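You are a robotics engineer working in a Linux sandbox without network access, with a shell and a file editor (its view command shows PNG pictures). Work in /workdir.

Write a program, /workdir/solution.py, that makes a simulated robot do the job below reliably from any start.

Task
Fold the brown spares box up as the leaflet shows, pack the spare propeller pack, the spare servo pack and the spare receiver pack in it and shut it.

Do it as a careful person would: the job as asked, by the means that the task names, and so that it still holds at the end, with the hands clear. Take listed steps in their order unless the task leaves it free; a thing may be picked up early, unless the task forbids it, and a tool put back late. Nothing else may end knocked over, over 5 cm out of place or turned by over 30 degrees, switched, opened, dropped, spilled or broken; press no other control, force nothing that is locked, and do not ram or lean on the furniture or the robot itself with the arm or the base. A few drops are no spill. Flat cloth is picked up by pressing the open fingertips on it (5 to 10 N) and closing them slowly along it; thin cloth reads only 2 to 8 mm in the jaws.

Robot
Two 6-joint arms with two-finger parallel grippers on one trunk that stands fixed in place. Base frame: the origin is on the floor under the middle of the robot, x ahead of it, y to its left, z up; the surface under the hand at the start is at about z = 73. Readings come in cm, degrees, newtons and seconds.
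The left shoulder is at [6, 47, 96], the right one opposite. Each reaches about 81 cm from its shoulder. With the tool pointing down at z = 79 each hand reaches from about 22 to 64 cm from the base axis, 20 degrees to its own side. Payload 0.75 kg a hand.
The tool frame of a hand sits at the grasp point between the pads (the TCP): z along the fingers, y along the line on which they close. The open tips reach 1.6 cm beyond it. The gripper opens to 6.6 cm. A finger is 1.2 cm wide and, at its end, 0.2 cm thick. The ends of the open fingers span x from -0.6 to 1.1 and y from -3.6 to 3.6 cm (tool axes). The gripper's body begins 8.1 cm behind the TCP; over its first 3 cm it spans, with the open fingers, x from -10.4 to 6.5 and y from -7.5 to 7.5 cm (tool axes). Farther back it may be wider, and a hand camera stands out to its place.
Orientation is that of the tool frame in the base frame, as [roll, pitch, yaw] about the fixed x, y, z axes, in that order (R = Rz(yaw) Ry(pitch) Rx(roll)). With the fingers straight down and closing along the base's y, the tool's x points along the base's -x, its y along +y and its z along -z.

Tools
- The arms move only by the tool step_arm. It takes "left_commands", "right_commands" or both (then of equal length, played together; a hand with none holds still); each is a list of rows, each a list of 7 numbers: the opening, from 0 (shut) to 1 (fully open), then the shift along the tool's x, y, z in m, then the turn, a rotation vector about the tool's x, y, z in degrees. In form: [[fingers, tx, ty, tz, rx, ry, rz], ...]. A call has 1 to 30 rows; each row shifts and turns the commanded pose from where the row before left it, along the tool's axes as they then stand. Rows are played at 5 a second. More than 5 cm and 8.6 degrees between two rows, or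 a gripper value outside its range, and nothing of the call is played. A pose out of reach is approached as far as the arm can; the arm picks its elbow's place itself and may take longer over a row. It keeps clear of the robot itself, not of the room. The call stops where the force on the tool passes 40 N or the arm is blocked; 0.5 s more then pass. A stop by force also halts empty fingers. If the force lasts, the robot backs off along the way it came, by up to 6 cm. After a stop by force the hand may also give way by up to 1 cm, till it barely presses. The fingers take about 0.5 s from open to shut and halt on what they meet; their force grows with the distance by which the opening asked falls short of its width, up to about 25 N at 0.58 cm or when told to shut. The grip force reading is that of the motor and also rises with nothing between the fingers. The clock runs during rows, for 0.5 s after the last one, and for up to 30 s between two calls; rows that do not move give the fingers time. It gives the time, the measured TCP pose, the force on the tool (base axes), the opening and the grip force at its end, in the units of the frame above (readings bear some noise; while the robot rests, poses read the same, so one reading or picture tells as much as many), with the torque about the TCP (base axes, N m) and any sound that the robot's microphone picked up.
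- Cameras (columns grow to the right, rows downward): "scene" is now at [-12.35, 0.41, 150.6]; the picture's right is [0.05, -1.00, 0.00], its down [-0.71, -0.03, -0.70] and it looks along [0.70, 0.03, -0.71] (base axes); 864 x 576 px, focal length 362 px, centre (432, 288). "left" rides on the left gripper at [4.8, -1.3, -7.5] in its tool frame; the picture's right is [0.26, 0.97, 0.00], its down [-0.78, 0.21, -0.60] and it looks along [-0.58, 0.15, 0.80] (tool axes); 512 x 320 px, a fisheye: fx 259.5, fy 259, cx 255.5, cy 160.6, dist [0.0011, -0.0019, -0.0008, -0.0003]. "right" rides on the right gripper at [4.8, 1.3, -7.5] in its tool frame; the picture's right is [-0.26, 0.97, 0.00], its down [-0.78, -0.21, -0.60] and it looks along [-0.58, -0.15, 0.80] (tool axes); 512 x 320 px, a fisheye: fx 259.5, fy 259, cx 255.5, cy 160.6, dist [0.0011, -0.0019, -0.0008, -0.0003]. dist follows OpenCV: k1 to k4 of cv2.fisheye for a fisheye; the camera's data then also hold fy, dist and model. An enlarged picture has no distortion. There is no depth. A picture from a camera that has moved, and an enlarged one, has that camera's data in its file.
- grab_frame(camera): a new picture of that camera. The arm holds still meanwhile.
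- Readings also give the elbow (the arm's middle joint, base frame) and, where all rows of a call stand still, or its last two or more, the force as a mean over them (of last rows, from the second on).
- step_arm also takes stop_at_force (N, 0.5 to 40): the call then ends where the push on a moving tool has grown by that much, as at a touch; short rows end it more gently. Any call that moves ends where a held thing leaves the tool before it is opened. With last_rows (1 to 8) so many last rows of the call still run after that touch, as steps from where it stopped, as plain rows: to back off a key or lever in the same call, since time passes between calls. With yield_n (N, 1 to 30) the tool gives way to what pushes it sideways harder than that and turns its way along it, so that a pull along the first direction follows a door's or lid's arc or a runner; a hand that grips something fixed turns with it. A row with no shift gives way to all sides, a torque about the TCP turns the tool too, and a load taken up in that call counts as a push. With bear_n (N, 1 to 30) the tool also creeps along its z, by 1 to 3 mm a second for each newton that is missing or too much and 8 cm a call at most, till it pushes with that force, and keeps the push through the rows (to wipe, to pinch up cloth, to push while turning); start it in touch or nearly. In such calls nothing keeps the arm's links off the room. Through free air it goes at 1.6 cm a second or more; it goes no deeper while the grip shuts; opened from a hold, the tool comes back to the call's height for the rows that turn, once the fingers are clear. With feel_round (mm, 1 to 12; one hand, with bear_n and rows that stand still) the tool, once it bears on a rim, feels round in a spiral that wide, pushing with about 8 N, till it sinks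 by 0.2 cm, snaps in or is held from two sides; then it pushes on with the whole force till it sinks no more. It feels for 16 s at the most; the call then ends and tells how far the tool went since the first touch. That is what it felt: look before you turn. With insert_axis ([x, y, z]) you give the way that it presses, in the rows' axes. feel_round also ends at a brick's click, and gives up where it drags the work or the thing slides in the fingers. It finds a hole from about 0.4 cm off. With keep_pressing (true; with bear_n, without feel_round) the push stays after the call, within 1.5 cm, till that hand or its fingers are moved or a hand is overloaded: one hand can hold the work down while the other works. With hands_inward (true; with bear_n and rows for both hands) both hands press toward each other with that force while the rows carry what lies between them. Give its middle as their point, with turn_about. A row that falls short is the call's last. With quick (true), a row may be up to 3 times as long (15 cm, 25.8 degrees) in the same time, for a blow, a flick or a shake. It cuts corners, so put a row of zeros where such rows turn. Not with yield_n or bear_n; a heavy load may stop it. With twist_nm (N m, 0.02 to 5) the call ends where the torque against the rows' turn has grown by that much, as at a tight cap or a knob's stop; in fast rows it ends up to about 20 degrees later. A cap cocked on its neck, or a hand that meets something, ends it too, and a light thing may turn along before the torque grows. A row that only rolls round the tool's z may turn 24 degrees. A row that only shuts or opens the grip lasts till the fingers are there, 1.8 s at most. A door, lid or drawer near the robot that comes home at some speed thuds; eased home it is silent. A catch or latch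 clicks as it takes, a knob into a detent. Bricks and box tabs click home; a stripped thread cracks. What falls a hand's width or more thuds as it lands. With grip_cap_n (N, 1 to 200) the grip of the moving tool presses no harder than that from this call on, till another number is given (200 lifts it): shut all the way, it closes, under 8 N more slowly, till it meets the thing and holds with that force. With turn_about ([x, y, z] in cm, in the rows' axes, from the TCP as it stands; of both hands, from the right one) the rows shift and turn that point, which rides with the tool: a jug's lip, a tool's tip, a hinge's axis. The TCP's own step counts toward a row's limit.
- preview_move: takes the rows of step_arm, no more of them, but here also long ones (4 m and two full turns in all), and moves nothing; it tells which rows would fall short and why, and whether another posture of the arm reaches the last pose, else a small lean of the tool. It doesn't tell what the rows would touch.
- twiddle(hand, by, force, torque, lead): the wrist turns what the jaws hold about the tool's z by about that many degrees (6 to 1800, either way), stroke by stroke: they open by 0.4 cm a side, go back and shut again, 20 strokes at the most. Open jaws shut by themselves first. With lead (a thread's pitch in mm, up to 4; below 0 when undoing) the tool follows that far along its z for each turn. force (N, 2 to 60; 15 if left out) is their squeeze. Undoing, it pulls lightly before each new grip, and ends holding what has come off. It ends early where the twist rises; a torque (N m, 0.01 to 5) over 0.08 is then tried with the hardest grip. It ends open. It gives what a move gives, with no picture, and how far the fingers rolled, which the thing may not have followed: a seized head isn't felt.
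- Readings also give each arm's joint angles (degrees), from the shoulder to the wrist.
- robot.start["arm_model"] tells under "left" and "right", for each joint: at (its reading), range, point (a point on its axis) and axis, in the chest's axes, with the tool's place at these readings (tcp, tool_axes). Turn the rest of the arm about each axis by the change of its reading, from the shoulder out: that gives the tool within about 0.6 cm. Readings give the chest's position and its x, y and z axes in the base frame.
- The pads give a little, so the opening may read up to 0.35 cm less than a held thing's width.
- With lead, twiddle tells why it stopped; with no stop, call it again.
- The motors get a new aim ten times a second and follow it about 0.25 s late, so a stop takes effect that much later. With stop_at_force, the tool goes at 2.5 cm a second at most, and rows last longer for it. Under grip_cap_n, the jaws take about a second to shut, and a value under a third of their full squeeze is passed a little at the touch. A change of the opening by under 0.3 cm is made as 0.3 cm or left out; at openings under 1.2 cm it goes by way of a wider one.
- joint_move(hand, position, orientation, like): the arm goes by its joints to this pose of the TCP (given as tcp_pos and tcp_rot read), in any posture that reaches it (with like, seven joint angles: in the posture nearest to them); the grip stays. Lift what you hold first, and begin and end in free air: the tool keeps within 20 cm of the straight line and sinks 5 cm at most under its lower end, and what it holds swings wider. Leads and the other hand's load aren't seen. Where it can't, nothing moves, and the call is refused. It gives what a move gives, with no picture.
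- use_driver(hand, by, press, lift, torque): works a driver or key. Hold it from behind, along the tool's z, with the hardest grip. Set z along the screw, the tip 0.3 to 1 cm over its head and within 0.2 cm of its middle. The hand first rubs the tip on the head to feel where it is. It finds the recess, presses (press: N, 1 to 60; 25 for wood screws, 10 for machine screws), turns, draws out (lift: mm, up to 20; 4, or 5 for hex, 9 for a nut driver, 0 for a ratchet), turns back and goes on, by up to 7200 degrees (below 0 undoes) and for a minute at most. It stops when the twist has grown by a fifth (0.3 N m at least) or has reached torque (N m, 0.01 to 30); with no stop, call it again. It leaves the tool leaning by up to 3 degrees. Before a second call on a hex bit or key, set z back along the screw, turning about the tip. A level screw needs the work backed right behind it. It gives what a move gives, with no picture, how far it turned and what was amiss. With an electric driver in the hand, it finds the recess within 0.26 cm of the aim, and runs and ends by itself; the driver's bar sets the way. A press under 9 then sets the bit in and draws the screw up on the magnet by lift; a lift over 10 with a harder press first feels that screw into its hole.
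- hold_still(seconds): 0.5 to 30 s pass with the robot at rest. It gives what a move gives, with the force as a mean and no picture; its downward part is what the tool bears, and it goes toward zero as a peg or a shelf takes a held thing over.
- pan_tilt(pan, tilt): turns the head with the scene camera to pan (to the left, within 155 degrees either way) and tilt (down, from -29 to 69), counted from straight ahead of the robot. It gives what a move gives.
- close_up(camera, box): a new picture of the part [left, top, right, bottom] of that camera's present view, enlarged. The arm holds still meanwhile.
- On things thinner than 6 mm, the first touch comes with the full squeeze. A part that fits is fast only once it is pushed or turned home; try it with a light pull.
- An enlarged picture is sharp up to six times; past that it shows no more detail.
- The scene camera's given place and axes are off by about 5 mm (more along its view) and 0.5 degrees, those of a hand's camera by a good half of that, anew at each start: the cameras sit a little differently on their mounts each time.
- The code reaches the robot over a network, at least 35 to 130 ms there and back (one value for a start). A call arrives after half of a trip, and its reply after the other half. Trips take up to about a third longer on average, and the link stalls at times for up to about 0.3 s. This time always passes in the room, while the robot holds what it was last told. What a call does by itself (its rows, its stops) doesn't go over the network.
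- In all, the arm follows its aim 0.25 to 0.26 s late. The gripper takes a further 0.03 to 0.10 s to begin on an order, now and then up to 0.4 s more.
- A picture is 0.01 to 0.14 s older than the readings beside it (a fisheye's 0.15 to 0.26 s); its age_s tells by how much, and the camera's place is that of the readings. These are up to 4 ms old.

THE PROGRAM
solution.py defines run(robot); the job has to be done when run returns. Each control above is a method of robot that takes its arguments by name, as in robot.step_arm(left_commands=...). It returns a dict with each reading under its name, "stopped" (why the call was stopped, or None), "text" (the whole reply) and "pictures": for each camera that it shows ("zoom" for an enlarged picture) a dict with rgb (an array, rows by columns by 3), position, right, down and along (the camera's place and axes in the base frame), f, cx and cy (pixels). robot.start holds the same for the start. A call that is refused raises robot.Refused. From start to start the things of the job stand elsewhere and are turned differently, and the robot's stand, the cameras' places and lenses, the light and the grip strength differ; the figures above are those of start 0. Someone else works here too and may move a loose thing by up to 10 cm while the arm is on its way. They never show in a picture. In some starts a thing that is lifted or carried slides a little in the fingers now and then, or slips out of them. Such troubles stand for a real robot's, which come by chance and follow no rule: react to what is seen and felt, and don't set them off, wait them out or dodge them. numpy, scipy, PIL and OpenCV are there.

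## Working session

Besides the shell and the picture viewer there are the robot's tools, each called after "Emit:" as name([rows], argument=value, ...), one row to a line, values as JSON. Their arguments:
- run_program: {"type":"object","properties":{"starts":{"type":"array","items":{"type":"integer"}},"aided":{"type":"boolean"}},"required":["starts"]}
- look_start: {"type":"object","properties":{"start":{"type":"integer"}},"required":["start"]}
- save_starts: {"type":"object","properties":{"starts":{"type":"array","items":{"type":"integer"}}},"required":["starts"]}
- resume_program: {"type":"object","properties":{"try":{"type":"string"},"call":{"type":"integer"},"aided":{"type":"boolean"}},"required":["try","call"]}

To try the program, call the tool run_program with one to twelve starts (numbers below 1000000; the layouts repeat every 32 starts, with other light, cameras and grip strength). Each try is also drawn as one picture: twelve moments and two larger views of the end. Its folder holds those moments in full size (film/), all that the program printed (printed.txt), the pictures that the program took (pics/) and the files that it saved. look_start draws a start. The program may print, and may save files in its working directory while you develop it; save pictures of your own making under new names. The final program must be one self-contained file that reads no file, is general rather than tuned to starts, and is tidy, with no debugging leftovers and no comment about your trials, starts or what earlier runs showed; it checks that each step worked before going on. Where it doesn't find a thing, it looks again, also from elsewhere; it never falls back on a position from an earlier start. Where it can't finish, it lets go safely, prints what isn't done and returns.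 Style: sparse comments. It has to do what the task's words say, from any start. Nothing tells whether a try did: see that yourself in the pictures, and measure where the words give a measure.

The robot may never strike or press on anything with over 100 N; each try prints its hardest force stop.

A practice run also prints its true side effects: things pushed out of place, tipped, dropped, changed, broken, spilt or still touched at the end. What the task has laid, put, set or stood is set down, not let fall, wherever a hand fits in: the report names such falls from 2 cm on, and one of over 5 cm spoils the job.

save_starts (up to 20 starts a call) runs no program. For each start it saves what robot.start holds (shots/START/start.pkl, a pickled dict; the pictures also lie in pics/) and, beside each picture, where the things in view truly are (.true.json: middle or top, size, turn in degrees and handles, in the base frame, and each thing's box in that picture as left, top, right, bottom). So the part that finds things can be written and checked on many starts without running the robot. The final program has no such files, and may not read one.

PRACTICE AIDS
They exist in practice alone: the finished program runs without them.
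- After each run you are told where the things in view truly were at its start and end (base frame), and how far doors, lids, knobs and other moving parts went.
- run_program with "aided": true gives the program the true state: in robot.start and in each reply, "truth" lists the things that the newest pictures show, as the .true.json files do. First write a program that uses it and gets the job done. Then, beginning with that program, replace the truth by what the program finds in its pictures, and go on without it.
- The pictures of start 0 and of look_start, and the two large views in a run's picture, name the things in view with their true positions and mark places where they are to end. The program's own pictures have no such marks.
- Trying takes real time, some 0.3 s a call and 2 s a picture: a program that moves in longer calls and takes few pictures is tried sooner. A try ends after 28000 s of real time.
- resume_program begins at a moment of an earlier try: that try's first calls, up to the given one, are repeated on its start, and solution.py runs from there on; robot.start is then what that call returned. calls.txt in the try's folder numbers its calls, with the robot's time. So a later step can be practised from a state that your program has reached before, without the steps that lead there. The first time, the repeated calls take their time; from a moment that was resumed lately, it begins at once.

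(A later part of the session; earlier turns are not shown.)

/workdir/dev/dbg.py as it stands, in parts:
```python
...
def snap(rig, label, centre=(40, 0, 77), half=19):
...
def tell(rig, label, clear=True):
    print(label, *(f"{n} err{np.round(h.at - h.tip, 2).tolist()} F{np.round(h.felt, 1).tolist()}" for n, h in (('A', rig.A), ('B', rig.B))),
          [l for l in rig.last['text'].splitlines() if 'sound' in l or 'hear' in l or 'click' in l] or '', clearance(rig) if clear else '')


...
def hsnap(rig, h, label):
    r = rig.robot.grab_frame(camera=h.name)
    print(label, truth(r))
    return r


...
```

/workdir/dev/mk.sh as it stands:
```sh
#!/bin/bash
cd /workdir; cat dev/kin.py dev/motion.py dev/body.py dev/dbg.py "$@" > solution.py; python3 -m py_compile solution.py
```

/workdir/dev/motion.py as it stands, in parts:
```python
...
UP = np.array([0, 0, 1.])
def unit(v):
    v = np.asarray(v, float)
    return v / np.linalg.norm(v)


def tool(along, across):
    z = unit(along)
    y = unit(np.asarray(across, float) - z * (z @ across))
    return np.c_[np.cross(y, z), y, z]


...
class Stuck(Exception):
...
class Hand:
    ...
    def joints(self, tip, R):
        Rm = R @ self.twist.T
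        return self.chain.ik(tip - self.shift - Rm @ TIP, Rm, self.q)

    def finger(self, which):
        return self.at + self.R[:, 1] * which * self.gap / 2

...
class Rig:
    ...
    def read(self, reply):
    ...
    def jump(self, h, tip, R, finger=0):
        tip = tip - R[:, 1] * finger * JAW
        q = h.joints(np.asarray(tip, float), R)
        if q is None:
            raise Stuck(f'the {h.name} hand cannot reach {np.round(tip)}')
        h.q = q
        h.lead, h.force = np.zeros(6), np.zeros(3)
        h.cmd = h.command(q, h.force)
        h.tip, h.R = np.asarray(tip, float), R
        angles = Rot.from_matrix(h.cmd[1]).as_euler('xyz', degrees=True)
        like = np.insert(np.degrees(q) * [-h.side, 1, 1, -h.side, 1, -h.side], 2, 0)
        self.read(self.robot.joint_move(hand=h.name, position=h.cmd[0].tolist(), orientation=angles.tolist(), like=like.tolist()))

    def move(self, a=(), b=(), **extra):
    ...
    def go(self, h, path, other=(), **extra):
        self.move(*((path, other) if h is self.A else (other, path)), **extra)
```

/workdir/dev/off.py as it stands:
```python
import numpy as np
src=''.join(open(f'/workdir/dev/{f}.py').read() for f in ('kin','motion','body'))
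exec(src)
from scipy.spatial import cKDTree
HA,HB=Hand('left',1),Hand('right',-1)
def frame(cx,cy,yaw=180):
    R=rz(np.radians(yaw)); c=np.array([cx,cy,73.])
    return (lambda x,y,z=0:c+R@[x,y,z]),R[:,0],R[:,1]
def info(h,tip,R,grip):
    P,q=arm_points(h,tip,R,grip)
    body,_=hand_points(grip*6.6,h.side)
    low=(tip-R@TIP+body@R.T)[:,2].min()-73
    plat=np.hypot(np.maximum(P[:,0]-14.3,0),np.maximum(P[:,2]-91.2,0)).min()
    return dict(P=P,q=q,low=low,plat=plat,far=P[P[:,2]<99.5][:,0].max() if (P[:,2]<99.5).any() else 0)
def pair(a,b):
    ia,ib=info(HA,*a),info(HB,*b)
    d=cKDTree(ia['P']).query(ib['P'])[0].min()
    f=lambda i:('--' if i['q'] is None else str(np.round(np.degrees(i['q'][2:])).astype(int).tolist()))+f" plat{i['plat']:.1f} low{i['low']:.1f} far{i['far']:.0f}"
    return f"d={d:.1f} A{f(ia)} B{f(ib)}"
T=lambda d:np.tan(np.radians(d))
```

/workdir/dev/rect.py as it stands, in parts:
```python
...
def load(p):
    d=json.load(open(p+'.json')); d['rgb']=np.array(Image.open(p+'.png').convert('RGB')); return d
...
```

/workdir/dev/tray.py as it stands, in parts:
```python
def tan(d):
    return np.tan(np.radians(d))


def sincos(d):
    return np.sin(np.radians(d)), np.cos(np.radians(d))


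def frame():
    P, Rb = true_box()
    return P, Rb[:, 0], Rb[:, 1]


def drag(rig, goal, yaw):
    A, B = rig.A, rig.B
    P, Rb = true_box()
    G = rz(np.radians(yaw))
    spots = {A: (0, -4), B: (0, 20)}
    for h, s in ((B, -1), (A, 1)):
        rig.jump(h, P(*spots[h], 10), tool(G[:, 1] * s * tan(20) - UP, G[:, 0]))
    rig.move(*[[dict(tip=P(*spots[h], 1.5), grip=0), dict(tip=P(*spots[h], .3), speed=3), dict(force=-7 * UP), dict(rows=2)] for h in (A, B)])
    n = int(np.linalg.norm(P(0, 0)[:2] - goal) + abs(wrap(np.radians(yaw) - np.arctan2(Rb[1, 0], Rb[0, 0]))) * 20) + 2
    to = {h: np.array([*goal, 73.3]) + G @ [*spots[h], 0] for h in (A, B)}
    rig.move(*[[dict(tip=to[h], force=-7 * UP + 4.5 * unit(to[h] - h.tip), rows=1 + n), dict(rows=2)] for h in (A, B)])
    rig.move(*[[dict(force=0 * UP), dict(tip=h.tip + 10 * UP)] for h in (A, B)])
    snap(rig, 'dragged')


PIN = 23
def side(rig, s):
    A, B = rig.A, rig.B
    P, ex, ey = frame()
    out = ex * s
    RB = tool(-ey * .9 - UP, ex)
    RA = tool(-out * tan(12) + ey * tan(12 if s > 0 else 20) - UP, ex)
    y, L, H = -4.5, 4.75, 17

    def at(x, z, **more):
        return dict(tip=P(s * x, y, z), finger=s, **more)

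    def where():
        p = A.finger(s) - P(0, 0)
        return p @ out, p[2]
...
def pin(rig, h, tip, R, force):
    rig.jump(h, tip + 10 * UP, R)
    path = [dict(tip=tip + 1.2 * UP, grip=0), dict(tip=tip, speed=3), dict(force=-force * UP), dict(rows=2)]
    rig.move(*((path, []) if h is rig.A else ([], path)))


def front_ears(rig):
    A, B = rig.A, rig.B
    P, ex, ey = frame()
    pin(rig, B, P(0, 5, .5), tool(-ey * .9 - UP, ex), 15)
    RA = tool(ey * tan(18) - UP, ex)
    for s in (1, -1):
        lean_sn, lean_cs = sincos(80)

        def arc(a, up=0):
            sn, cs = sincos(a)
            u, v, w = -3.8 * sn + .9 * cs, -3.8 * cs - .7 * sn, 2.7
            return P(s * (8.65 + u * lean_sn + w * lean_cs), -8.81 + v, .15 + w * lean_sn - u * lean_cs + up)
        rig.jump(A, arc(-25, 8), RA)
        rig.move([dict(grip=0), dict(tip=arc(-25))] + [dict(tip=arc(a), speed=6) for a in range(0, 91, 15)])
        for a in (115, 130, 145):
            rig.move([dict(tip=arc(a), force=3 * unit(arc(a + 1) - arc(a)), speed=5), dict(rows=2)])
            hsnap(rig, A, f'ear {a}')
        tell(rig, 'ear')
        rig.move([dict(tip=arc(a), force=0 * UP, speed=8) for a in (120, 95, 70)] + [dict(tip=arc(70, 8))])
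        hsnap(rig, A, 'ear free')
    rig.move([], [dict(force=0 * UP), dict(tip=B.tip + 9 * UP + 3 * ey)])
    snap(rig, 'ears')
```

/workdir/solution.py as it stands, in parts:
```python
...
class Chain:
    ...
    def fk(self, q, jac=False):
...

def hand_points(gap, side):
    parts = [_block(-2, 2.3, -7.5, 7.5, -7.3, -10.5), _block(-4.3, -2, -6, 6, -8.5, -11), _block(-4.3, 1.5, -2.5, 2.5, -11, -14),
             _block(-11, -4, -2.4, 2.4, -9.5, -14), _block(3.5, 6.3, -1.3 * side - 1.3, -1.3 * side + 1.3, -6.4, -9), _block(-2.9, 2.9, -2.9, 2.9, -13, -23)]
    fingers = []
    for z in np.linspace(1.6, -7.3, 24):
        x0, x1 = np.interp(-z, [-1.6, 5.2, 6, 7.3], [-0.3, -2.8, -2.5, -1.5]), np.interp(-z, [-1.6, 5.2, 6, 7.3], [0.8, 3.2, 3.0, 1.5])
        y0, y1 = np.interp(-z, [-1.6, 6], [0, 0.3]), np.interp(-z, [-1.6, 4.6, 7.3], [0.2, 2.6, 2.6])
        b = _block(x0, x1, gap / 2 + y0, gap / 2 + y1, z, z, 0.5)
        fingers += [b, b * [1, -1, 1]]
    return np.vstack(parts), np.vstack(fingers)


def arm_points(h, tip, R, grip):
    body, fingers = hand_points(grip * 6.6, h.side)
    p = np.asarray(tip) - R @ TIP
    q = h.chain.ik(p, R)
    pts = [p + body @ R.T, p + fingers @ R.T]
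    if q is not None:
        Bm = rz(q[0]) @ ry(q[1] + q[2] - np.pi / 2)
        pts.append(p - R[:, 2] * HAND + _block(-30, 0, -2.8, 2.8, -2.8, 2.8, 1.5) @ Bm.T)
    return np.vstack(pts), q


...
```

View /tmp/m.png

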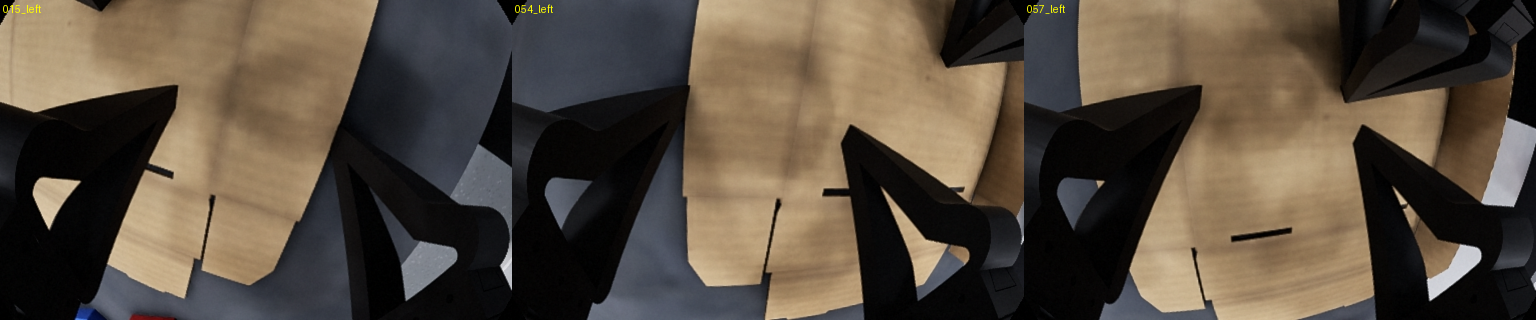

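```bash
cd /workdir; python3 - <<'E'
s=open('/workdir/dev/tray.py').read()
s=s.replace("RA = tool(-out * tan(12) + ey * tan(12 if s > 0 else 20) - UP, ex)","RA = tool(-out * tan(12) + ey * tan(12 if s > 0 else 20) - UP, ex - s * ey * tan(13))")
s=s.replace("for a in (115, 130, 145):","for a in (115, 132):")
s=s.replace("to = {h: np.array([*goal, 73.3]) + G @ [*spots[h], 0] for h in (A, B)}","to = {h: np.array([*goal, 73.3]) + G @ [*spots[h], 0] for h in (A, B)}")
s=s.replace("4.5 * unit(to[h] - h.tip)","6 * unit(to[h] - h.tip)")
s+='''

def front_lift(rig):
    A, B = rig.A, rig.B
    P, ex, ey = frame()
    pin(rig, B, P(0, 1, .5), tool(-ey * .9 - UP, ex), PIN)
    RA = tool(ey * tan(22) - UP, ey)
    L, H = 9.5, 13

    def at(y, z, **more):
        return dict(tip=P(0, -y, z), finger=-1, **more)

    def where():
        p = A.finger(-1) - P(0, 0)
        return -p @ ey, p[2]

    def state(label):
        hsnap(rig, A, f'{label} F={A.felt.round().tolist()} y={where()[0]:.2f} z={where()[1] - za:.2f}')
    rig.jump(A, P(0, -20.2, 8), RA, -1)
    rig.move([dict(grip=1), at(20.2, 1.5), at(20.2, .2, speed=3), dict(force=-6 * UP), dict(rows=2)])
    za = where()[1]
    rig.move([at(18.7, za, force=-7 * UP, speed=3), dict(force=H * ey - 6 * UP, rows=4), dict(rows=2)], [dict(rows=3), dict(force=-PIN * UP - 0.3 * H * ey, rows=4)])
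    y0 = where()[0]
    state(f'push za={za:.2f}')

    def arc(a):
        sn, cs = sincos(a)
        return at(y0 - L * (1 - cs), za + L * sn, force=H * (ey * cs - UP * sn) + min(a / 15, 1) * 5.5 * (UP * cs + ey * sn), speed=4)
    for angles in ((0, 5, 10, 15), (20, 25), (30,), (35,)):
        rig.move([arc(a) for a in angles] + [dict(rows=1)])
        state(f'a{angles[-1]}')
    rig.move([dict(force=0 * UP), at(20.5, 5.5), at(20.5, 3)], [dict(force=-PIN * UP)])
    state('free')
    rig.move([dict(tip=A.tip + 6 * UP)], [dict(force=0 * UP), dict(tip=B.tip + 9 * UP + 3 * ey)])
    snap(rig, 'lifted')
'''
open('/workdir/dev/tray.py','w').write(s)
E
cat > dev/r.py <<'E'

def run(robot):
    rig = Rig(robot)
    snap(rig, 'start')
    side(rig, -1)
    front_ears(rig)
    front_lift(rig)
E
dev/mk.sh dev/tray.py dev/r.py; grep -n close_up runs/022_start1/calls.txt; cat > /tmp/s1.py <<'E'
exec(open('/workdir/dev/off.py').read())
P,ex,ey=frame(39,6)
RB=tool(-ey*.9-UP,ex)
for spin in (1,-1):
  for lean,y,z,g,f in ((22,-20,0,1,-1),(40,-19,0,0,0),(40,-9.5,8,0,0),(15,-6,7,.6,1),(5,-5,4,.7,1),(-5,-8,1.3,.15,1)):
    RA=tool(ey*T(lean)-UP,ey*spin)
    print(spin,lean,y,pair((P(0,y,z)-RA[:,1]*spin*f*3.3*g,RA,g),(P(0,3,.3),RB,0)))
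E
python3 /tmp/s1.py
```

```text
1:1 0.1 s close_up
7:7 11.8 s close_up
32:32 51.1 s close_up
38:38 61.8 s close_up
67:67 103.8 s close_up
91:91 134.4 s close_up
1 22 -20 d=15.8 A[117, -42, 30, -170] plat13.4 low6.7 far45 B[83, 67, 30, -98] plat15.3 low2.2 far46
1 40 -19 d=21.4 A[122, -76, 40, -126] plat13.4 low2.0 far45 B[83, 67, 30, -98] plat15.3 low2.2 far46
1 40 -9.5 d=12.1 A[115, -66, 38, -155] plat13.4 low10.0 far45 B[83, 67, 30, -98] plat15.3 low2.2 far46
1 15 -6 d=5.1 A[101, -17, 42, 152] plat13.4 low13.1 far45 B[83, 67, 30, -98] plat15.3 low2.2 far46
1 5 -5 d=2.9 A[93, -5, 48, 139] plat13.4 low11.5 far45 B[83, 67, 30, -98] plat15.3 low2.2 far46
1 -5 -8 d=3.8 A[88, 4, 55, 131] plat13.4 low9.3 far45 B[83, 67, 30, -98] plat15.3 low2.2 far46
-1 22 -20 d=15.8 A[116, -41, 31, 10] plat18.7 low6.7 far50 B[83, 67, 30, -98] plat15.3 low2.2 far46
-1 40 -19 d=21.4 A[121, -75, 40, 53] plat18.7 low2.0 far50 B[83, 67, 30, -98] plat15.3 low2.2 far46
-1 40 -9.5 d=12.1 A[114, -65, 39, 25] plat18.7 low10.0 far50 B[83, 67, 30, -98] plat15.3 low2.2 far46
-1 15 -6 d=5.1 A[100, -17, 42, -28] plat18.7 low13.1 far50 B[83, 67, 30, -98] plat15.3 low2.2 far46
-1 5 -5 d=2.9 A[92, -5, 49, -41] plat18.7 low11.8 far50 B[83, 67, 30, -98] plat15.3 low2.2 far46
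-1 -5 -8 d=3.8 A[87, 4, 55, -48] plat18.0 low9.1 far50 B[83, 67, 30, -98] plat15.3 low2.2 far46
```

```bash
cd /workdir; python3 - <<'E'
s=open('/workdir/dev/tray.py').read()
a=s.index('def front_lift')
t=s[a:].replace("RA = tool(ey * tan(22) - UP, ey)","RA = tool(ey * tan(22) - UP, -ey)").replace("finger=-1","finger=1").replace("A.finger(-1)","A.finger(1)").replace("RA, -1)","RA, 1)")
open('/workdir/dev/tray.py','w').write(s[:a]+t)
E
dev/mk.sh dev/tray.py dev/r.py
```

```text
(no output)
```

Emit:
resume_program(try="022_start1", call=38, aided=true)

```text
start 1: the program ran to its end; ended at 156 s after 65 calls; force stops 0; side effects: none; picture: runs/023_start1/film.png
truly, at the start (base frame, cm): brown spares box middle [43.8, 7.8, 73.1], turned -174.0 degrees; spare propeller pack middle [42.7, -34.8, 73.9], turned -165.0 degrees; brown spares box inside top [43.8, 7.6, 73.3], turned -174.0 degrees; spare servo pack middle [37.0, 32.9, 74.0], turned 39.0 degrees; spare receiver pack middle [47.3, 41.4, 74.0], turned 45.0 degrees; brown spares box inner wall middle [42.1, 24.6, 73.1], turned to 0.0 degrees (shut 90.0, open 0.0); brown spares box wall top middle [42.4, 22.0, 73.1], turned to -0.0 degrees (shut 90.0, open 0.0); brown spares box front wall middle [42.6, 19.3, 73.1], turned to -0.0 degrees (shut 90.0, open 0.0); brown spares box left front ear middle [53.6, 20.6, 73.1], turned to -0.0 degrees (shut 90.0, open 0.0); brown spares box right front ear middle [31.7, 18.4, 73.1], turned to -0.0 degrees (shut 90.0, open 0.0); brown spares box right back ear middle [34.0, -4.7, 73.1], turned to 0.0 degrees (shut 90.0, open 0.0); brown spares box left side middle [54.8, 8.9, 73.1], turned to 0.0 degrees (shut 90.0, open 0.0); brown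 spares box right side middle [32.8, 6.7, 73.1], turned to 0.0 degrees (shut 90.0, open 0.0); brown spares box right lid wing middle [36.1, -15.9, 73.1], turned to 0.0 degrees (shut 90.0, open 0.0); brown spares box back wall middle [44.9, -3.7, 73.1], turned to -0.0 degrees (shut 90.0, open 0.0); brown spares box lid middle [46.0, -14.6, 73.1], turned to 0.0 degrees (shut 90.0, open 0.0)
truly, at the end (base frame, cm): brown spares box middle [40.8, 5.9, 73.1], turned 179.0 degrees; spare propeller pack middle [42.7, -34.8, 73.9], turned -165.0 degrees; brown spares box inside top [40.8, 5.8, 73.3], turned 179.0 degrees; spare servo pack middle [37.0, 32.9, 74.0], turned 39.0 degrees; spare receiver pack middle [47.3, 41.4, 74.0], turned 45.0 degrees; brown spares box inner wall middle [41.0, 22.7, 73.9], turned to 19.1 degrees (shut 90.0, open 0.0); brown spares box wall top middle [41.0, 20.2, 73.2], turned to -1.4 degrees (shut 90.0, open 0.0); brown spares box back wall middle [40.7, -5.6, 73.1], turned to 0.0 degrees (shut 90.0, open 0.0); brown spares box front wall middle [41.0, 17.5, 73.2], turned to 0.6 degrees (shut 90.0, open 0.0); brown spares box right side middle [31.1, 6.0, 75.3], turned to 63.6 degrees (shut 90.0, open 0.0); brown spares box left side middle [50.0, 5.9, 75.5], turned to 77.9 degrees (shut 90.0, open 0.0); brown spares box right back ear middle [31.0, -5.4, 75.2], turned to -1.0 degrees (shut 90.0, open 0.0); brown spares box left front ear middle [50.2, 17.6, 75.4], turned to -1.4 degrees (shut 90.0, open 0.0); brown spares box right front ear middle [31.5, 17.8, 75.4], turned to 5.9 degrees (shut 90.0, open 0.0); brown spares box left back ear middle [49.9, -5.6, 75.4], turned to -1.0 degrees (shut 90.0, open 0.0); brown spares box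 lid middle [40.6, -16.6, 73.1], turned to -0.0 degrees (shut 90.0, open 0.0)
truly, parts that move: brown spares box inner wall turns from 90 (shut) to 0 (open) degrees: 0 at the start, 0 to 46.7 on the way, 19.1 at the end; brown spares box wall top turns from 90 (shut) to 0 (open) degrees: -0 at the start, -1.4 to 14.9 on the way, -1.4 at the end; brown spares box front wall turns from 90 (shut) to 0 (open) degrees: -0 at the start, -7 to 1.2 on the way, 0.6 at the end; brown spares box left front ear turns from 90 (shut) to 0 (open) degrees: -0 at the start, -6 to 0.4 on the way, -1.4 at the end; brown spares box right front ear turns from 90 (shut) to 0 (open) degrees: -0 at the start, -8.2 to 19.2 on the way, 5.9 at the end; brown spares box right back ear turns from 90 (shut) to 0 (open) degrees: 0 at the start, -8.2 to 0.1 on the way, -1 at the end; brown spares box left side turns from 90 (shut) to 0 (open) degrees: 0 at the start, 0 to 137.4 on the way, 77.9 at the end; brown spares box right side turns from 90 (shut) to 0 (open) degrees: 0 at the start, 0 to 138.5 on the way, 63.6 at the end
[2.0, 1.0, 10.0] x=14.38 z=0.03 box [39.4, 6.2, 73.1] -180.0 t0 rs=79 ls=9 rfe=-1 rbe=-1
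b30 F=[16.0, 1.0, -4.0] x=13.13 z=1.18 box [39.4, 6.2, 73.1] -179.0 t0 rs=79 ls=24 rfe=-1 rbe=-1
b60 F=[15.0, -2.0, 0.0] x=11.72 z=3.01 box [39.4, 6.2, 73.1] -179.0 t0 rs=79 ls=54 rfe=-1 rbe=-1
b105 F=[10.0, -3.0, 2.0] x=7.79 z=2.81 box [39.4, 6.2, 73.1] -179.0 t0 rs=79 ls=118 rfe=-1 rbe=-1
b133 F=[10.0, -2.0, 6.0] x=6.99 z=2.22 box [39.4, 6.2, 73.1] -179.0 t0 rs=79 ls=136 rfe=-1 lfe=-3 rbe=-1 lbe=-3
hands 6.7 plat 20.8 15.5 q [73, -27, 60, -121] [83, 66, 30, -98]
held F=[10.0, -2.0, 6.0] x=6.99 z=2.22 box [39.4, 6.2, 73.1] -179.0 t0 rs=79 ls=137 rfe=-1 lfe=-6 rbe=-1 lbe=-6
free box [39.3, 6.1, 73.2] -179.0 t0 rs=79 ls=80 lfe=-1 rbe=-1 lbe=-1
ear 115 box [40.7, 5.8, 73.4] 179.0 t2 rs=113 ls=79 rfe=19 lfe=-1 fw=-7 top=2 iw=3 rbe=-1 lbe=-1 bw=2
ear 132 box [41.1, 5.5, 73.1] 180.0 t0 rs=100 ls=79 rfe=4 lfe=-1 iw=1 rbe=-1 lbe=-1
ear A err[-1.04, -0.52, -0.15] F[-8.3, 18.2, 8.3] B err[1.74, -0.89, 0.25] F[-2.2, -10.1, 23.8]  hands 8.3 plat 11.5 16.0 q [112, -26, 30, -115] [86, 68, 31, -102]
ear free box [41.1, 5.5, 73.1] 179.0 t0 rs=80 ls=79 rfe=7 iw=1 rbe=-1 lbe=-1
ear 115 box [41.1, 5.6, 73.1] 179.0 t0 rs=80 ls=78 rfe=7 lfe=-1 iw=1 rbe=-1 lbe=-1
ear 132 box [41.1, 5.6, 73.1] 179.0 t0 rs=80 ls=78 rfe=7 lfe=-1 iw=1 rbe=-1 lbe=-1
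ear A err[-0.08, -0.29, 0.25] F[-4.8, 4.6, 1.5] B err[1.77, -0.8, 0.25] F[-0.2, -6.5, 20.7]  hands 8.9 plat 21.5 16.0 q [88, -21, 43, -111] [86, 68, 31, -102]
ear free box [41.1, 5.6, 73.1] 179.0 t0 rs=80 ls=78 rfe=7 lfe=-1 iw=1 rbe=-1 lbe=-1
ears box [40.7, 5.7, 73.2] 179.0 t0 rs=80 ls=78 rfe=7 lfe=-1 iw=1 rbe=-1 lbe=-1
push za=0.28 F=[-6.0, 20.0, 16.0] y=19.46 z=-0.03 box [40.9, 6.0, 73.1] 179.0 t0 rs=80 ls=78 rfe=7 lfe=-1 rbe=-1 lbe=-1
a15 F=[-1.0, 14.0, 0.0] y=18.70 z=2.78 box [40.9, 6.0, 73.1] 179.0 t0 rs=74 ls=78 rfe=8 lfe=-1 top=15 iw=20 rbe=-1 lbe=-1
a25 F=[4.0, 7.0, -4.0] y=17.20 z=4.36 box [40.9, 6.0, 73.1] 179.0 t0 rs=54 ls=78 rfe=12 lfe=-1 fw=1 top=14 iw=47 rbe=-1 lbe=-1
a30 F=[-0.0, 0.0, -4.0] y=15.19 z=5.11 box [40.9, 6.0, 73.1] 179.0 t0 rs=64 ls=78 rfe=6 lfe=-1 fw=1 top=-1 iw=19 rbe=-1 lbe=-1
a35 F=[0.0, 2.0, -4.0] y=15.05 z=5.60 box [40.9, 6.0, 73.1] 179.0 t0 rs=64 ls=78 rfe=6 lfe=-1 fw=1 top=-1 iw=19 rbe=-1 lbe=-1
free F=[0.0, -1.0, 2.0] y=20.54 z=2.73 box [40.9, 6.0, 73.1] 179.0 t0 rs=64 ls=78 rfe=6 lfe=-1 fw=1 top=-1 iw=19 rbe=-1 lbe=-1
lifted box [40.8, 5.9, 73.1] 179.0 t0 rs=64 ls=78 rfe=6 lfe=-1 fw=1 top=-1 iw=19 rbe=-1 lbe=-1
```

```bash
cd /workdir; python3 - <<'E'
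s=open('/workdir/dev/tray.py').read()
a=s.index('def front_ears('); b=s.index('def front_lift')
s=s[:a]+'''def front_ears(rig):
    A, B = rig.A, rig.B
    P, ex, ey = frame()
    pin(rig, B, P(0, 5, .5), tool(-ey * .9 - UP, ex), 15)
    for s in (1, -1):
        out = ex * s

        def arc(a, z=1.0, **more):
            sn, cs = sincos(a)
            R = tool(-out * tan(np.interp(a, [45, 135], [16, -8])) + ey * tan(np.interp(a, [0, 60], [15, 22])) - UP, ex)
            return dict(tip=P(s * (8.85 - 4.5 * sn + .3 * cs), -8.81 - 4.5 * cs - .6 * sn, z), R=R, finger=s, grip=np.interp(a, [0, 60], [.8, .45]), **more)
        first = arc(-22, 9)
        rig.jump(A, first['tip'], first['R'], s)
        rig.move([first, arc(-22)])
        for angles in ((-8, 5, 18, 30), (45, 60, 75, 90), (105, 120), (135,)):
            rig.move([arc(a, speed=6, force=2.5 * unit(arc(a + 1)['tip'] - arc(a)['tip'])) for a in angles] + [dict(rows=1)])
            hsnap(rig, A, f'ear {angles[-1]}')
        tell(rig, 'ear')
        rig.move([arc(a, force=0 * UP, speed=8) for a in (115, 95, 70)] + [dict(tip=P(s * 2, -12, 2), finger=s), dict(tip=P(s * 2, -12, 9), finger=s)])
        hsnap(rig, A, 'ear free')
    rig.move([], [dict(force=0 * UP), dict(tip=B.tip + 9 * UP + 3 * ey)])
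    snap(rig, 'ears')


'''+s[b:]
open('/workdir/dev/tray.py','w').write(s)
E
cat > dev/r.py <<'E'

def run(robot):
    rig = Rig(robot)
    snap(rig, 'start')
    front_ears(rig)
    front_lift(rig)
E
dev/mk.sh dev/tray.py dev/r.py; grep -n close_up runs/023_start1/calls.txt; head -8 runs/023_start1/printed.txt
```

```text
1:1 0.1 s close_up
7:7 11.8 s close_up
32:32 51.1 s close_up
38:38 61.8 s close_up
40:40 62.0 s close_up
65:65 102.0 s close_up
85:85 130.1 s close_up
103:103 156.0 s close_up
start box [39.3, 5.9, 73.2] -180.0 t0 rs=79 rfe=-1 rbe=-1
push za=0.61 F=[26.0, -3.0, -1.0] x=13.65 z=-0.05 box [39.4, 6.2, 73.1] -180.0 t0 rs=79 rfe=-1 rbe=-1
a25 F=[17.0, 3.0, -2.0] x=13.16 z=2.17 box [39.4, 6.2, 73.1] -180.0 t0 rs=79 ls=27 rfe=-1 rbe=-1
a28 F=[20.0, 2.0, -3.0] x=13.08 z=2.36 box [39.4, 6.2, 73.1] -180.0 t0 rs=79 ls=30 rfe=-1 rbe=-1
free F=[2.0, 1.0, 10.0] x=14.38 z=0.03 box [39.4, 6.2, 73.1] -180.0 t0 rs=79 ls=9 rfe=-1 rbe=-1
b30 F=[16.0, 1.0, -4.0] x=13.13 z=1.18 box [39.4, 6.2, 73.1] -179.0 t0 rs=79 ls=24 rfe=-1 rbe=-1
b60 F=[15.0, -2.0, 0.0] x=11.72 z=3.01 box [39.4, 6.2, 73.1] -179.0 t0 rs=79 ls=54 rfe=-1 rbe=-1
b105 F=[10.0, -3.0, 2.0] x=7.79 z=2.81 box [39.4, 6.2, 73.1] -179.0 t0 rs=79 ls=118 rfe=-1 rbe=-1
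```

Emit:
resume_program(try="023_start1", call=65, aided=true)

```text
start 1: the program crashed; ended at 109 s after 5 calls; force stops 0; side effects: spares box is still touched; picture: runs/024_start1/film.png
truly, at the start (base frame, cm): brown spares box middle [43.8, 7.8, 73.1], turned -174.0 degrees; spare propeller pack middle [42.7, -34.8, 73.9], turned -165.0 degrees; brown spares box inside top [43.8, 7.6, 73.3], turned -174.0 degrees; spare servo pack middle [37.0, 32.9, 74.0], turned 39.0 degrees; spare receiver pack middle [47.3, 41.4, 74.0], turned 45.0 degrees; brown spares box inner wall middle [42.1, 24.6, 73.1], turned to 0.0 degrees (shut 90.0, open 0.0); brown spares box wall top middle [42.4, 22.0, 73.1], turned to -0.0 degrees (shut 90.0, open 0.0); brown spares box front wall middle [42.6, 19.3, 73.1], turned to -0.0 degrees (shut 90.0, open 0.0); brown spares box left front ear middle [53.6, 20.6, 73.1], turned to -0.0 degrees (shut 90.0, open 0.0); brown spares box right front ear middle [31.7, 18.4, 73.1], turned to -0.0 degrees (shut 90.0, open 0.0); brown spares box right back ear middle [34.0, -4.7, 73.1], turned to 0.0 degrees (shut 90.0, open 0.0); brown spares box left side middle [54.8, 8.9, 73.1], turned to 0.0 degrees (shut 90.0, open 0.0); brown spares box right side middle [32.8, 6.7, 73.1], turned to 0.0 degrees (shut 90.0, open 0.0); brown spares box right lid wing middle [36.1, -15.9, 73.1], turned to 0.0 degrees (shut 90.0, open 0.0); brown spares box back wall middle [44.9, -3.7, 73.1], turned to -0.0 degrees (shut 90.0, open 0.0); brown spares box lid middle [46.0, -14.6, 73.1], turned to 0.0 degrees (shut 90.0, open 0.0)
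truly, at the end (base frame, cm): brown spares box middle [39.5, 6.4, 73.1], turned -179.0 degrees; spare propeller pack middle [42.7, -34.8, 73.9], turned -165.0 degrees; brown spares box inside top [39.5, 6.2, 73.3], turned -179.0 degrees; spare servo pack middle [37.0, 32.9, 74.0], turned 39.0 degrees; brown spares box back wall middle [39.6, -5.1, 73.1], turned to 0.1 degrees (shut 90.0, open 0.0); brown spares box right front ear middle [30.2, 18.0, 75.5], turned to -1.0 degrees (shut 90.0, open 0.0); brown spares box right back ear middle [30.5, -5.2, 75.4], turned to -1.0 degrees (shut 90.0, open 0.0); brown spares box right side middle [30.4, 6.3, 75.5], turned to 79.4 degrees (shut 90.0, open 0.0); brown spares box left back ear middle [48.7, -5.0, 75.4], turned to -1.1 degrees (shut 90.0, open 0.0); brown spares box left side middle [48.6, 6.5, 75.5], turned to 79.5 degrees (shut 90.0, open 0.0); brown spares box front wall middle [39.4, 17.9, 73.2], turned to 0.0 degrees (shut 90.0, open 0.0); brown spares box wall top middle [39.3, 20.6, 73.2], turned to 0.0 degrees (shut 90.0, open 0.0); brown spares box inner wall middle [39.3, 23.3, 73.2], turned to -0.0 degrees (shut 90.0, open 0.0); brown spares box lid middle [39.7, -16.1, 73.1], turned to -0.1 degrees (shut 90.0, open 0.0); brown spares box left front ear middle [48.5, 18.2, 75.5], turned to -1.1 degrees (shut 90.0, open 0.0); brown spares box right lid wing middle [29.7, -16.5, 73.2], turned to 0.5 degrees (shut 90.0, open 0.0)
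truly, parts that move: brown spares box inner wall turns from 90 (shut) to 0 (open) degrees: 0 at the start, 0 to 0 on the way, -0 at the end; brown spares box wall top turns from 90 (shut) to 0 (open) degrees: -0 at the start, -0 to -0 on the way, 0 at the end; brown spares box front wall turns from 90 (shut) to 0 (open) degrees: -0 at the start, -0 to -0 on the way, 0 at the end; brown spares box left front ear turns from 90 (shut) to 0 (open) degrees: -0 at the start, -6 to 0.4 on the way, -1.1 at the end; brown spares box right front ear turns from 90 (shut) to 0 (open) degrees: -0 at the start, -1 to -0 on the way, -1 at the end; brown spares box right back ear turns from 90 (shut) to 0 (open) degrees: 0 at the start, -1.1 to 0 on the way, -1 at the end; brown spares box left side turns from 90 (shut) to 0 (open) degrees: 0 at the start, 0 to 137.4 on the way, 79.5 at the end; brown spares box right side turns from 90 (shut) to 0 (open) degrees: 0 at the start, 0 to 79.4 on the way, 79.4 at the end
start box [39.3, 6.1, 73.2] -179.0 t0 rs=79 ls=80 lfe=-1 rbe=-1 lbe=-1
Traceback (most recent call last):
  File "solution.py", line 464, in run
    front_ears(rig)
    ~~~~~~~~~~^^^^^
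  File "solution.py", line 416, in front_ears
    rig.move([first, arc(-22)])
    ~~~~~~~~^^^^^^^^^^^^^^^^^^^
  File "solution.py", line 184, in move
    rows = {h: h.rows(path) for h, path in ((self.A, a), (self.B, b)) if len(path) or h.force.any()}
               ~~~~~~^^^^^^
  File "solution.py", line 137, in rows
    p, Rc = self.command(q, f0 + (force - f0) * s)
            ~~~~~~~~~~~~^^^^^^^^^^^^^^^^^^^^^^^^^^
  File "solution.py", line 118, in command
    raise Stuck(f'the {self.name} arm is at the end of a joint {np.degrees(qc).round()}')
<run_path>.Stuck: the left arm is at the end of a joint [ -50.   21.  133.   34.    5. -176.]
```

```bash
cd /workdir; cat > dev/dry.py <<'E'
"""python3 dev/dry.py 'cx,cy,yaw' 'statement' : dry run of steps in solution.py, prints joint ranges and clearances per move"""
import sys, io, contextlib, pickle
import numpy as np
from scipy.spatial import cKDTree
G = {}
exec(open('/workdir/solution.py').read(), G)
cx, cy, yaw = map(float, sys.argv[1].split(','))
G['TRUE']['brown spares box'] = dict(centre=[cx, cy, 73.1], yaw=yaw, tilt=0)
for n in ('snap', 'hsnap', 'tell'):
    G[n] = lambda *a, **k: None
G['print'] = lambda *a, **k: None
Rig, Hand = G['Rig'], G['Hand']
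start = pickle.load(open('/workdir/shots/1/start.pkl', 'rb'))
class Fake:
    def __getattr__(self, n):
        return lambda **k: dict(start, stopped=None, text='')
fake = Fake(); fake.start = start
Rig.read = G['_read']
rig = Rig(fake)
def echo(self, reply):
    for h in (self.A, self.B):
        h.at, h.gap = h.tip, h.grip * 6.6
Rig.read = echo
trace = {}
_cmd = Hand.command
def cmd(self, q, force):
    trace.setdefault(self, []).append(q)
    return _cmd(self, q, force)
Hand.command = cmd
def look(h, q, grip):
    p, R = h.chain.fk(q)
    P, _ = G['arm_points'](h, p + R @ G['TIP'], R, grip)
    body = p + G['hand_points'](grip * 6.6, h.side)[0] @ R.T
    return P, body[:, 2].min() - 73
def report(kind, g0):
    T = {h: trace.get(h, [h.q]) for h in (rig.A, rig.B)}
    n = max(map(len, T.values()))
    d = plat = low = 99; far = 0
    for k in sorted(set(list(range(0, n, 3)) + [n - 1])):
        S = [look(h, T[h][min(k, len(T[h]) - 1)], h.grip) for h in T]
        d = min(d, cKDTree(S[0][0]).query(S[1][0][::2])[0].min())
        for (P, l), h in zip(S, T):
            if h in trace:
                plat = min(plat, np.hypot(np.maximum(P[:, 0] - 14.3, 0), np.maximum(P[:, 2] - 91.2, 0)).min()); low = min(low, l)
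                far = max(far, (P[:, 0] - (P[:, 2] - 73) * .2)[P[:, 2] < 100].max(initial=0))
    s = ''
    for h, name in ((rig.A, 'A'), (rig.B, 'B')):
        if h in trace:
            Q = np.degrees(trace[h])
            s += f' {name} q1<{Q[:,1].max():.0f} q3 {Q[0,3]:.0f}>{Q[-1,3]:.0f} q4 {Q[:,4].min():.0f}..{Q[:,4].max():.0f} q5 {Q[:,5].min():.0f}..{Q[:,5].max():.0f}'
    print(f'{kind}{s} | d {d:.1f} plat {plat:.1f} low {low:.1f} far {far:.0f}')
    trace.clear()
for name in ('move', 'jump'):
    def wrapd(f, name):
        def g(self, *a, **k):
            trace.clear(); r = f(self, *a, **k); report(name[0], None); return r
        return g
    setattr(Rig, name, wrapd(getattr(Rig, name), name))
G['rig'] = rig
try:
    exec(sys.argv[2], G)
except G['Stuck'] as e:
    print('STUCK', e)
E
python3 - <<'E'
s=open('/workdir/dev/tray.py').read()
a=s.index('def front_ears('); b=s.index('def front_lift')
s=s[:a]+'''def spin(axis, degrees):
    return Rot.from_rotvec(unit(axis) * np.radians(degrees)).as_matrix()


def twist_flap(rig, h, hinge, axis, flap, along, reach, angles, label=''):
    """Grips a flap that runs from hinge along flap, and turns it about axis."""
    normal = np.cross(axis, flap)

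    def pose(a, back=0, flip=1, **more):
        S = spin(axis, a)
        return dict(tip=hinge + S @ (flap * reach - along * back), R=S @ tool(along, normal * flip), **more)
    flip = min((1, -1), key=lambda f: abs(h.joints(pose(angles[-1] / 2, 0, f)['tip'], pose(angles[-1] / 2, 0, f)['R'])[5]))
    rig.jump(h, **pose(0, 7, flip))
    rig.go(h, [dict(grip=.7), pose(0, 0, flip, speed=6), dict(grip=0, rows=3), dict(rows=2)])
    hsnap(rig, h, f'{label} gap {h.gap}')
    done = 0
    for goal in angles:
        rig.go(h, [pose(a, 0, flip) for a in np.linspace(done, goal, 2 + int((goal - done) / 13))[1:]] + [dict(rows=1)])
        done = goal
        hsnap(rig, h, f'{label} {goal} gap {h.gap} F {h.felt.round()}')
    rig.go(h, [pose(a, 0, flip) for a in np.linspace(done, done - 65, 6)[1:]] + [dict(grip=.3), dict(rows=2), pose(done - 65, 7, flip)])
    hsnap(rig, h, f'{label} free')


def front_ears(rig):
    A, B = rig.A, rig.B
    P, ex, ey = frame()
    pin(rig, B, P(0, 8, .5), tool(-ey * .9 - UP, ex), 15)
    for s in (1, -1):
        sn, cs = sincos(82)
        up = UP * sn + ex * s * cs
        twist_flap(rig, A, P(8.65 * s, -8.81, .15) + up * 2.3, -s * up, -ey, -up, 4.1, (50, 100, 130, 150), 'ear')
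    rig.move([], [dict(force=0 * UP), dict(tip=B.tip + 9 * UP + 3 * ey)])
    snap(rig, 'ears')


'''+s[b:]
open('/workdir/dev/tray.py','w').write(s)
s=open('/workdir/dev/motion.py').read()
s=s.replace("""        q = h.joints(np.asarray(tip, float), R)
        if q is None:
            raise Stuck(f'the {h.name} hand cannot""","""        h.q = None
        q = h.joints(np.asarray(tip, float), R)
        if q is None:
            raise Stuck(f'the {h.name} hand cannot""")
open('/workdir/dev/motion.py','w').write(s)
E
dev/mk.sh dev/tray.py dev/r.py; python3 dev/dry.py 39.3,6,180 'front_ears(rig)'
```

```text
j B q1<33 q3 57>57 q4 36..36 q5 -90..-90 | d 24.3 plat 17.5 low 12.4 far 44
m B q1<46 q3 60>74 q4 31..35 q5 -110..-94 | d 24.8 plat 16.4 low 2.4 far 46
j A q1<13 q3 9>9 q4 43..43 q5 -150..-150 | d 15.3 plat 6.2 low 17.1 far 32
m A q1<24 q3 9>12 q4 32..43 q5 -153..-150 | d 15.1 plat 6.2 low 10.2 far 34
m A q1<27 q3 12>11 q4 32..36 q5 -146..-98 | d 11.6 plat 7.2 low 10.1 far 39
m A q1<31 q3 10>10 q4 36..40 q5 -92..-49 | d 8.2 plat 11.9 low 10.0 far 41
m A q1<33 q3 10>10 q4 41..42 q5 -45..-22 | d 4.2 plat 11.1 low 9.9 far 41
m A q1<33 q3 10>10 q4 42..42 q5 -17..-4 | d 2.6 plat 8.9 low 9.9 far 38
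m A q1<33 q3 10>8 q4 39..49 q5 -64..-10 | d 2.5 plat 9.6 low 9.9 far 41
j A q1<46 q3 -4>-4 q4 79..79 q5 60..60 | d 11.9 plat 22.0 low 17.1 far 54
m A q1<50 q3 -4>-5 q4 69..79 q5 60..60 | d 10.6 plat 20.7 low 10.2 far 55
m A q1<49 q3 -5>-5 q4 66..69 q5 7..53 | d 10.9 plat 20.9 low 10.2 far 55
m A q1<49 q3 -5>-5 q4 66..68 q5 -46..1 | d 8.3 plat 20.1 low 10.9 far 55
m A q1<52 q3 -5>-5 q4 69..72 q5 -77..-51 | d 8.0 plat 18.9 low 10.8 far 55
m A q1<56 q3 -5>-5 q4 73..75 q5 -98..-82 | d 7.9 plat 17.9 low 10.5 far 54
m A q1<55 q3 -5>-5 q4 67..77 q5 -91..-30 | d 8.0 plat 18.2 low 10.6 far 55
m B q1<46 q3 74>62 q4 31..36 q5 -110..-98 | d 9.6 plat 16.4 low 2.4 far 46
```

```bash
cd /workdir; sed -i 's/pin(rig, B, P(0, 8, .5), tool(-ey \* .9 - UP, ex), 15)/pin(rig, B, P(0, 11.5, .5), tool(-ey * .9 - UP, ex), 15)/' dev/tray.py; dev/mk.sh dev/tray.py dev/r.py; python3 dev/dry.py 39.3,6,180 'front_lift(rig)'
```

```text
j B q1<41 q3 48>48 q4 36..36 q5 -75..-75 | d 17.6 plat 17.5 low 12.4 far 44
m B q1<53 q3 50>62 q4 30..35 q5 -91..-78 | d 18.2 plat 15.0 low 2.4 far 46
j A q1<18 q3 -31>-31 q4 42..42 q5 -3..-3 | d 14.0 plat 18.9 low 14.7 far 47
m A q1<30 q3 -31>-41 q4 31..42 q5 -3..9 | d 13.6 plat 18.9 low 6.9 far 48
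m A q1<30 q3 -40>-40 q4 31..31 q5 6..8 B q1<53 q3 62>62 q4 30..30 q5 -91..-91 | d 12.7 plat 15.0 low 2.4 far 48
m A q1<30 q3 -40>-36 q4 31..34 q5 2..6 | d 11.8 plat 18.9 low 6.9 far 48
m A q1<26 q3 -36>-34 q4 35..36 q5 -2..1 | d 11.2 plat 18.9 low 9.7 far 48
m A q1<24 q3 -33>-33 q4 37..37 q5 -4..-3 | d 10.9 plat 18.9 low 11.3 far 48
m A q1<24 q3 -32>-32 q4 38..38 q5 -5..-4 | d 10.5 plat 18.9 low 12.0 far 47
m A q1<25 q3 -32>-37 q4 35..38 q5 -5..5 B q1<53 q3 62>62 q4 30..30 q5 -91..-91 | d 10.5 plat 15.0 low 2.4 far 48
m A q1<22 q3 -34>-30 q4 37..43 q5 -4..2 B q1<53 q3 62>54 q4 30..35 q5 -91..-84 | d 13.9 plat 15.0 low 2.4 far 47
```

Emit:
resume_program(try="023_start1", call=65, aided=true)

```text
start 1: the program ran to its end; ended at 172 s after 50 calls; force stops 0; side effects: none; picture: runs/025_start1/film.png
truly, at the start (base frame, cm): brown spares box middle [43.8, 7.8, 73.1], turned -174.0 degrees; spare propeller pack middle [42.7, -34.8, 73.9], turned -165.0 degrees; brown spares box inside top [43.8, 7.6, 73.3], turned -174.0 degrees; spare servo pack middle [37.0, 32.9, 74.0], turned 39.0 degrees; spare receiver pack middle [47.3, 41.4, 74.0], turned 45.0 degrees; brown spares box inner wall middle [42.1, 24.6, 73.1], turned to 0.0 degrees (shut 90.0, open 0.0); brown spares box wall top middle [42.4, 22.0, 73.1], turned to -0.0 degrees (shut 90.0, open 0.0); brown spares box front wall middle [42.6, 19.3, 73.1], turned to -0.0 degrees (shut 90.0, open 0.0); brown spares box left front ear middle [53.6, 20.6, 73.1], turned to -0.0 degrees (shut 90.0, open 0.0); brown spares box right front ear middle [31.7, 18.4, 73.1], turned to -0.0 degrees (shut 90.0, open 0.0); brown spares box right back ear middle [34.0, -4.7, 73.1], turned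 to 0.0 degrees (shut 90.0, open 0.0); brown spares box left side middle [54.8, 8.9, 73.1], turned to 0.0 degrees (shut 90.0, open 0.0); brown spares box right side middle [32.8, 6.7, 73.1], turned to 0.0 degrees (shut 90.0, open 0.0); brown spares box right lid wing middle [36.1, -15.9, 73.1], turned to 0.0 degrees (shut 90.0, open 0.0); brown spares box back wall middle [44.9, -3.7, 73.1], turned to -0.0 degrees (shut 90.0, open 0.0); brown spares box lid middle [46.0, -14.6, 73.1], turned to 0.0 degrees (shut 90.0, open 0.0)
truly, at the end (base frame, cm): brown spares box middle [39.7, 6.6, 73.1], turned -179.0 degrees; spare propeller pack middle [42.7, -34.8, 73.9], turned -165.0 degrees; brown spares box inside top [39.7, 6.5, 73.3], turned -179.0 degrees; spare servo pack middle [37.0, 32.9, 74.0], turned 39.0 degrees; spare receiver pack middle [47.3, 41.4, 74.0], turned 45.0 degrees; brown spares box inner wall middle [39.6, 23.4, 74.0], turned to 0.4 degrees (shut 90.0, open 0.0); brown spares box wall top middle [39.6, 20.8, 73.3], turned to 13.7 degrees (shut 90.0, open 0.0); brown spares box back wall middle [39.8, -4.9, 73.1], turned to -0.0 degrees (shut 90.0, open 0.0); brown spares box front wall middle [39.6, 18.2, 73.2], turned to 0.5 degrees (shut 90.0, open 0.0); brown spares box right front ear middle [33.3, 16.0, 76.0], turned to 77.5 degrees (shut 90.0, open 0.0); brown spares box right side middle [30.6, 6.5, 75.5], turned to 78.6 degrees (shut 90.0, open 0.0); brown spares box left front ear middle [45.9, 16.2, 76.0], turned to 76.7 degrees (shut 90.0, open 0.0); brown spares box left side middle [48.8, 6.7, 75.5], turned to 79.6 degrees (shut 90.0, open 0.0); brown spares box right back ear middle [30.7, -4.9, 75.4], turned to -1.0 degrees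 (shut 90.0, open 0.0); brown spares box left back ear middle [49.0, -4.7, 75.4], turned to -1.0 degrees (shut 90.0, open 0.0); brown spares box lid middle [39.9, -15.9, 73.1], turned to 0.0 degrees (shut 90.0, open 0.0)
truly, parts that move: brown spares box inner wall turns from 90 (shut) to 0 (open) degrees: 0 at the start, 0 to 13.5 on the way, 0.4 at the end; brown spares box wall top turns from 90 (shut) to 0 (open) degrees: -0 at the start, -0 to 13.8 on the way, 13.7 at the end; brown spares box front wall turns from 90 (shut) to 0 (open) degrees: -0 at the start, -0 to 3.1 on the way, 0.5 at the end; brown spares box left front ear turns from 90 (shut) to 0 (open) degrees: -0 at the start, -1.9 to 149 on the way, 76.7 at the end; brown spares box right front ear turns from 90 (shut) to 0 (open) degrees: -0 at the start, -1 to 148.3 on the way, 77.5 at the end; brown spares box right back ear turns from 90 (shut) to 0 (open) degrees: 0 at the start, -1 to 0 on the way, -1 at the end; brown spares box left side turns from 90 (shut) to 0 (open) degrees: 0 at the start, 0 to 87.8 on the way, 79.6 at the end; brown spares box right side turns from 90 (shut) to 0 (open) degrees: 0 at the start, 0 to 85.8 on the way, 78.6 at the end
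start box [39.3, 6.1, 73.2] -179.0 t0 rs=79 ls=80 lfe=-1 rbe=-1 lbe=-1
ear gap 0.2 box [39.5, 6.4, 73.1] -179.0 t0 rs=80 rfe=3 rbe=-1 lbe=-1
ear 50 gap 0.18 F [-4.  3.  2.] box [39.5, 6.4, 73.2] -179.0 t0 rs=81 rfe=53 rbe=-1 lbe=-1
ear 100 gap 0.2 F [-7.  8.  6.] box [39.5, 6.4, 73.1] -179.0 t0 rs=83 rfe=104 rbe=-1 lbe=-1
ear 130 gap 0.24 F [-8. 12.  6.] box [39.5, 6.4, 73.1] -179.0 t0 rs=86 rfe=133 rbe=-1 lbe=-1
ear 150 gap 0.22 F [-9. 16. 11.] box [39.6, 6.4, 73.1] -179.0 t0 rs=83 rfe=148 rbe=-1 lbe=-1
ear free box [39.6, 6.4, 73.1] -179.0 t0 rs=79 rfe=78 rbe=-1 lbe=-1
ear gap 0.2 box [39.4, 6.4, 73.2] -179.0 t0 ls=84 lfe=-2 rbe=-1 lbe=-1
ear 50 gap 0.2 F [ 5. -2. -2.] box [39.4, 6.4, 73.1] -179.0 t0 ls=84 rfe=78 lfe=47 rbe=-1 lbe=-1
ear 100 gap 0.22 F [-9.  8.  4.] box [39.5, 6.4, 73.2] -179.0 t0 ls=86 rfe=78 lfe=98 rbe=-1 lbe=-1
ear 130 gap 0.22 F [-9.  8.  4.] box [39.6, 6.4, 73.4] -179.0 t1 ls=88 rfe=78 lfe=129 rbe=-1 lbe=-1 bw=1
ear 150 gap 0.2 F [-8.  8.  4.] box [39.6, 6.4, 73.2] -179.0 t0 ls=84 rfe=78 lfe=149 rbe=-1 lbe=-1
ear free box [39.6, 6.4, 73.1] -179.0 t0 ls=80 rfe=78 lfe=77 rbe=-1 lbe=-1
ears box [39.6, 6.3, 73.2] -179.0 t0 ls=80 rfe=78 lfe=77 rbe=-1 lbe=-1
push za=0.25 F=[-5.0, 21.0, 15.0] y=19.43 z=-0.01 box [39.7, 6.5, 73.1] -179.0 t0 rs=79 ls=80 rfe=78 lfe=77 rbe=-1 lbe=-1
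a15 F=[-1.0, 14.0, 0.0] y=18.81 z=2.81 box [39.7, 6.5, 73.1] -179.0 t0 rs=79 ls=80 rfe=78 lfe=77 fw=3 top=14 iw=14 rbe=-1 lbe=-1
a25 F=[-0.0, 1.0, -3.0] y=15.75 z=4.69 box [39.7, 6.5, 73.1] -179.0 t0 rs=79 ls=80 rfe=78 lfe=77 fw=1 top=14 rbe=-1 lbe=-1
a30 F=[-1.0, 1.0, -3.0] y=15.58 z=5.11 box [39.7, 6.5, 73.1] -179.0 t0 rs=79 ls=80 rfe=78 lfe=77 fw=1 top=14 rbe=-1 lbe=-1
a35 F=[-1.0, 1.0, -4.0] y=15.27 z=5.72 box [39.7, 6.6, 73.1] -179.0 t0 rs=79 ls=80 rfe=78 lfe=77 fw=1 top=14 rbe=-1 lbe=-1
free F=[1.0, -1.0, 1.0] y=20.37 z=2.73 box [39.7, 6.6, 73.1] -179.0 t0 rs=79 ls=80 rfe=78 lfe=77 fw=1 top=14 rbe=-1 lbe=-1
lifted box [39.7, 6.6, 73.1] -179.0 t0 rs=79 ls=80 rfe=78 lfe=77 top=14 rbe=-1 lbe=-1
```

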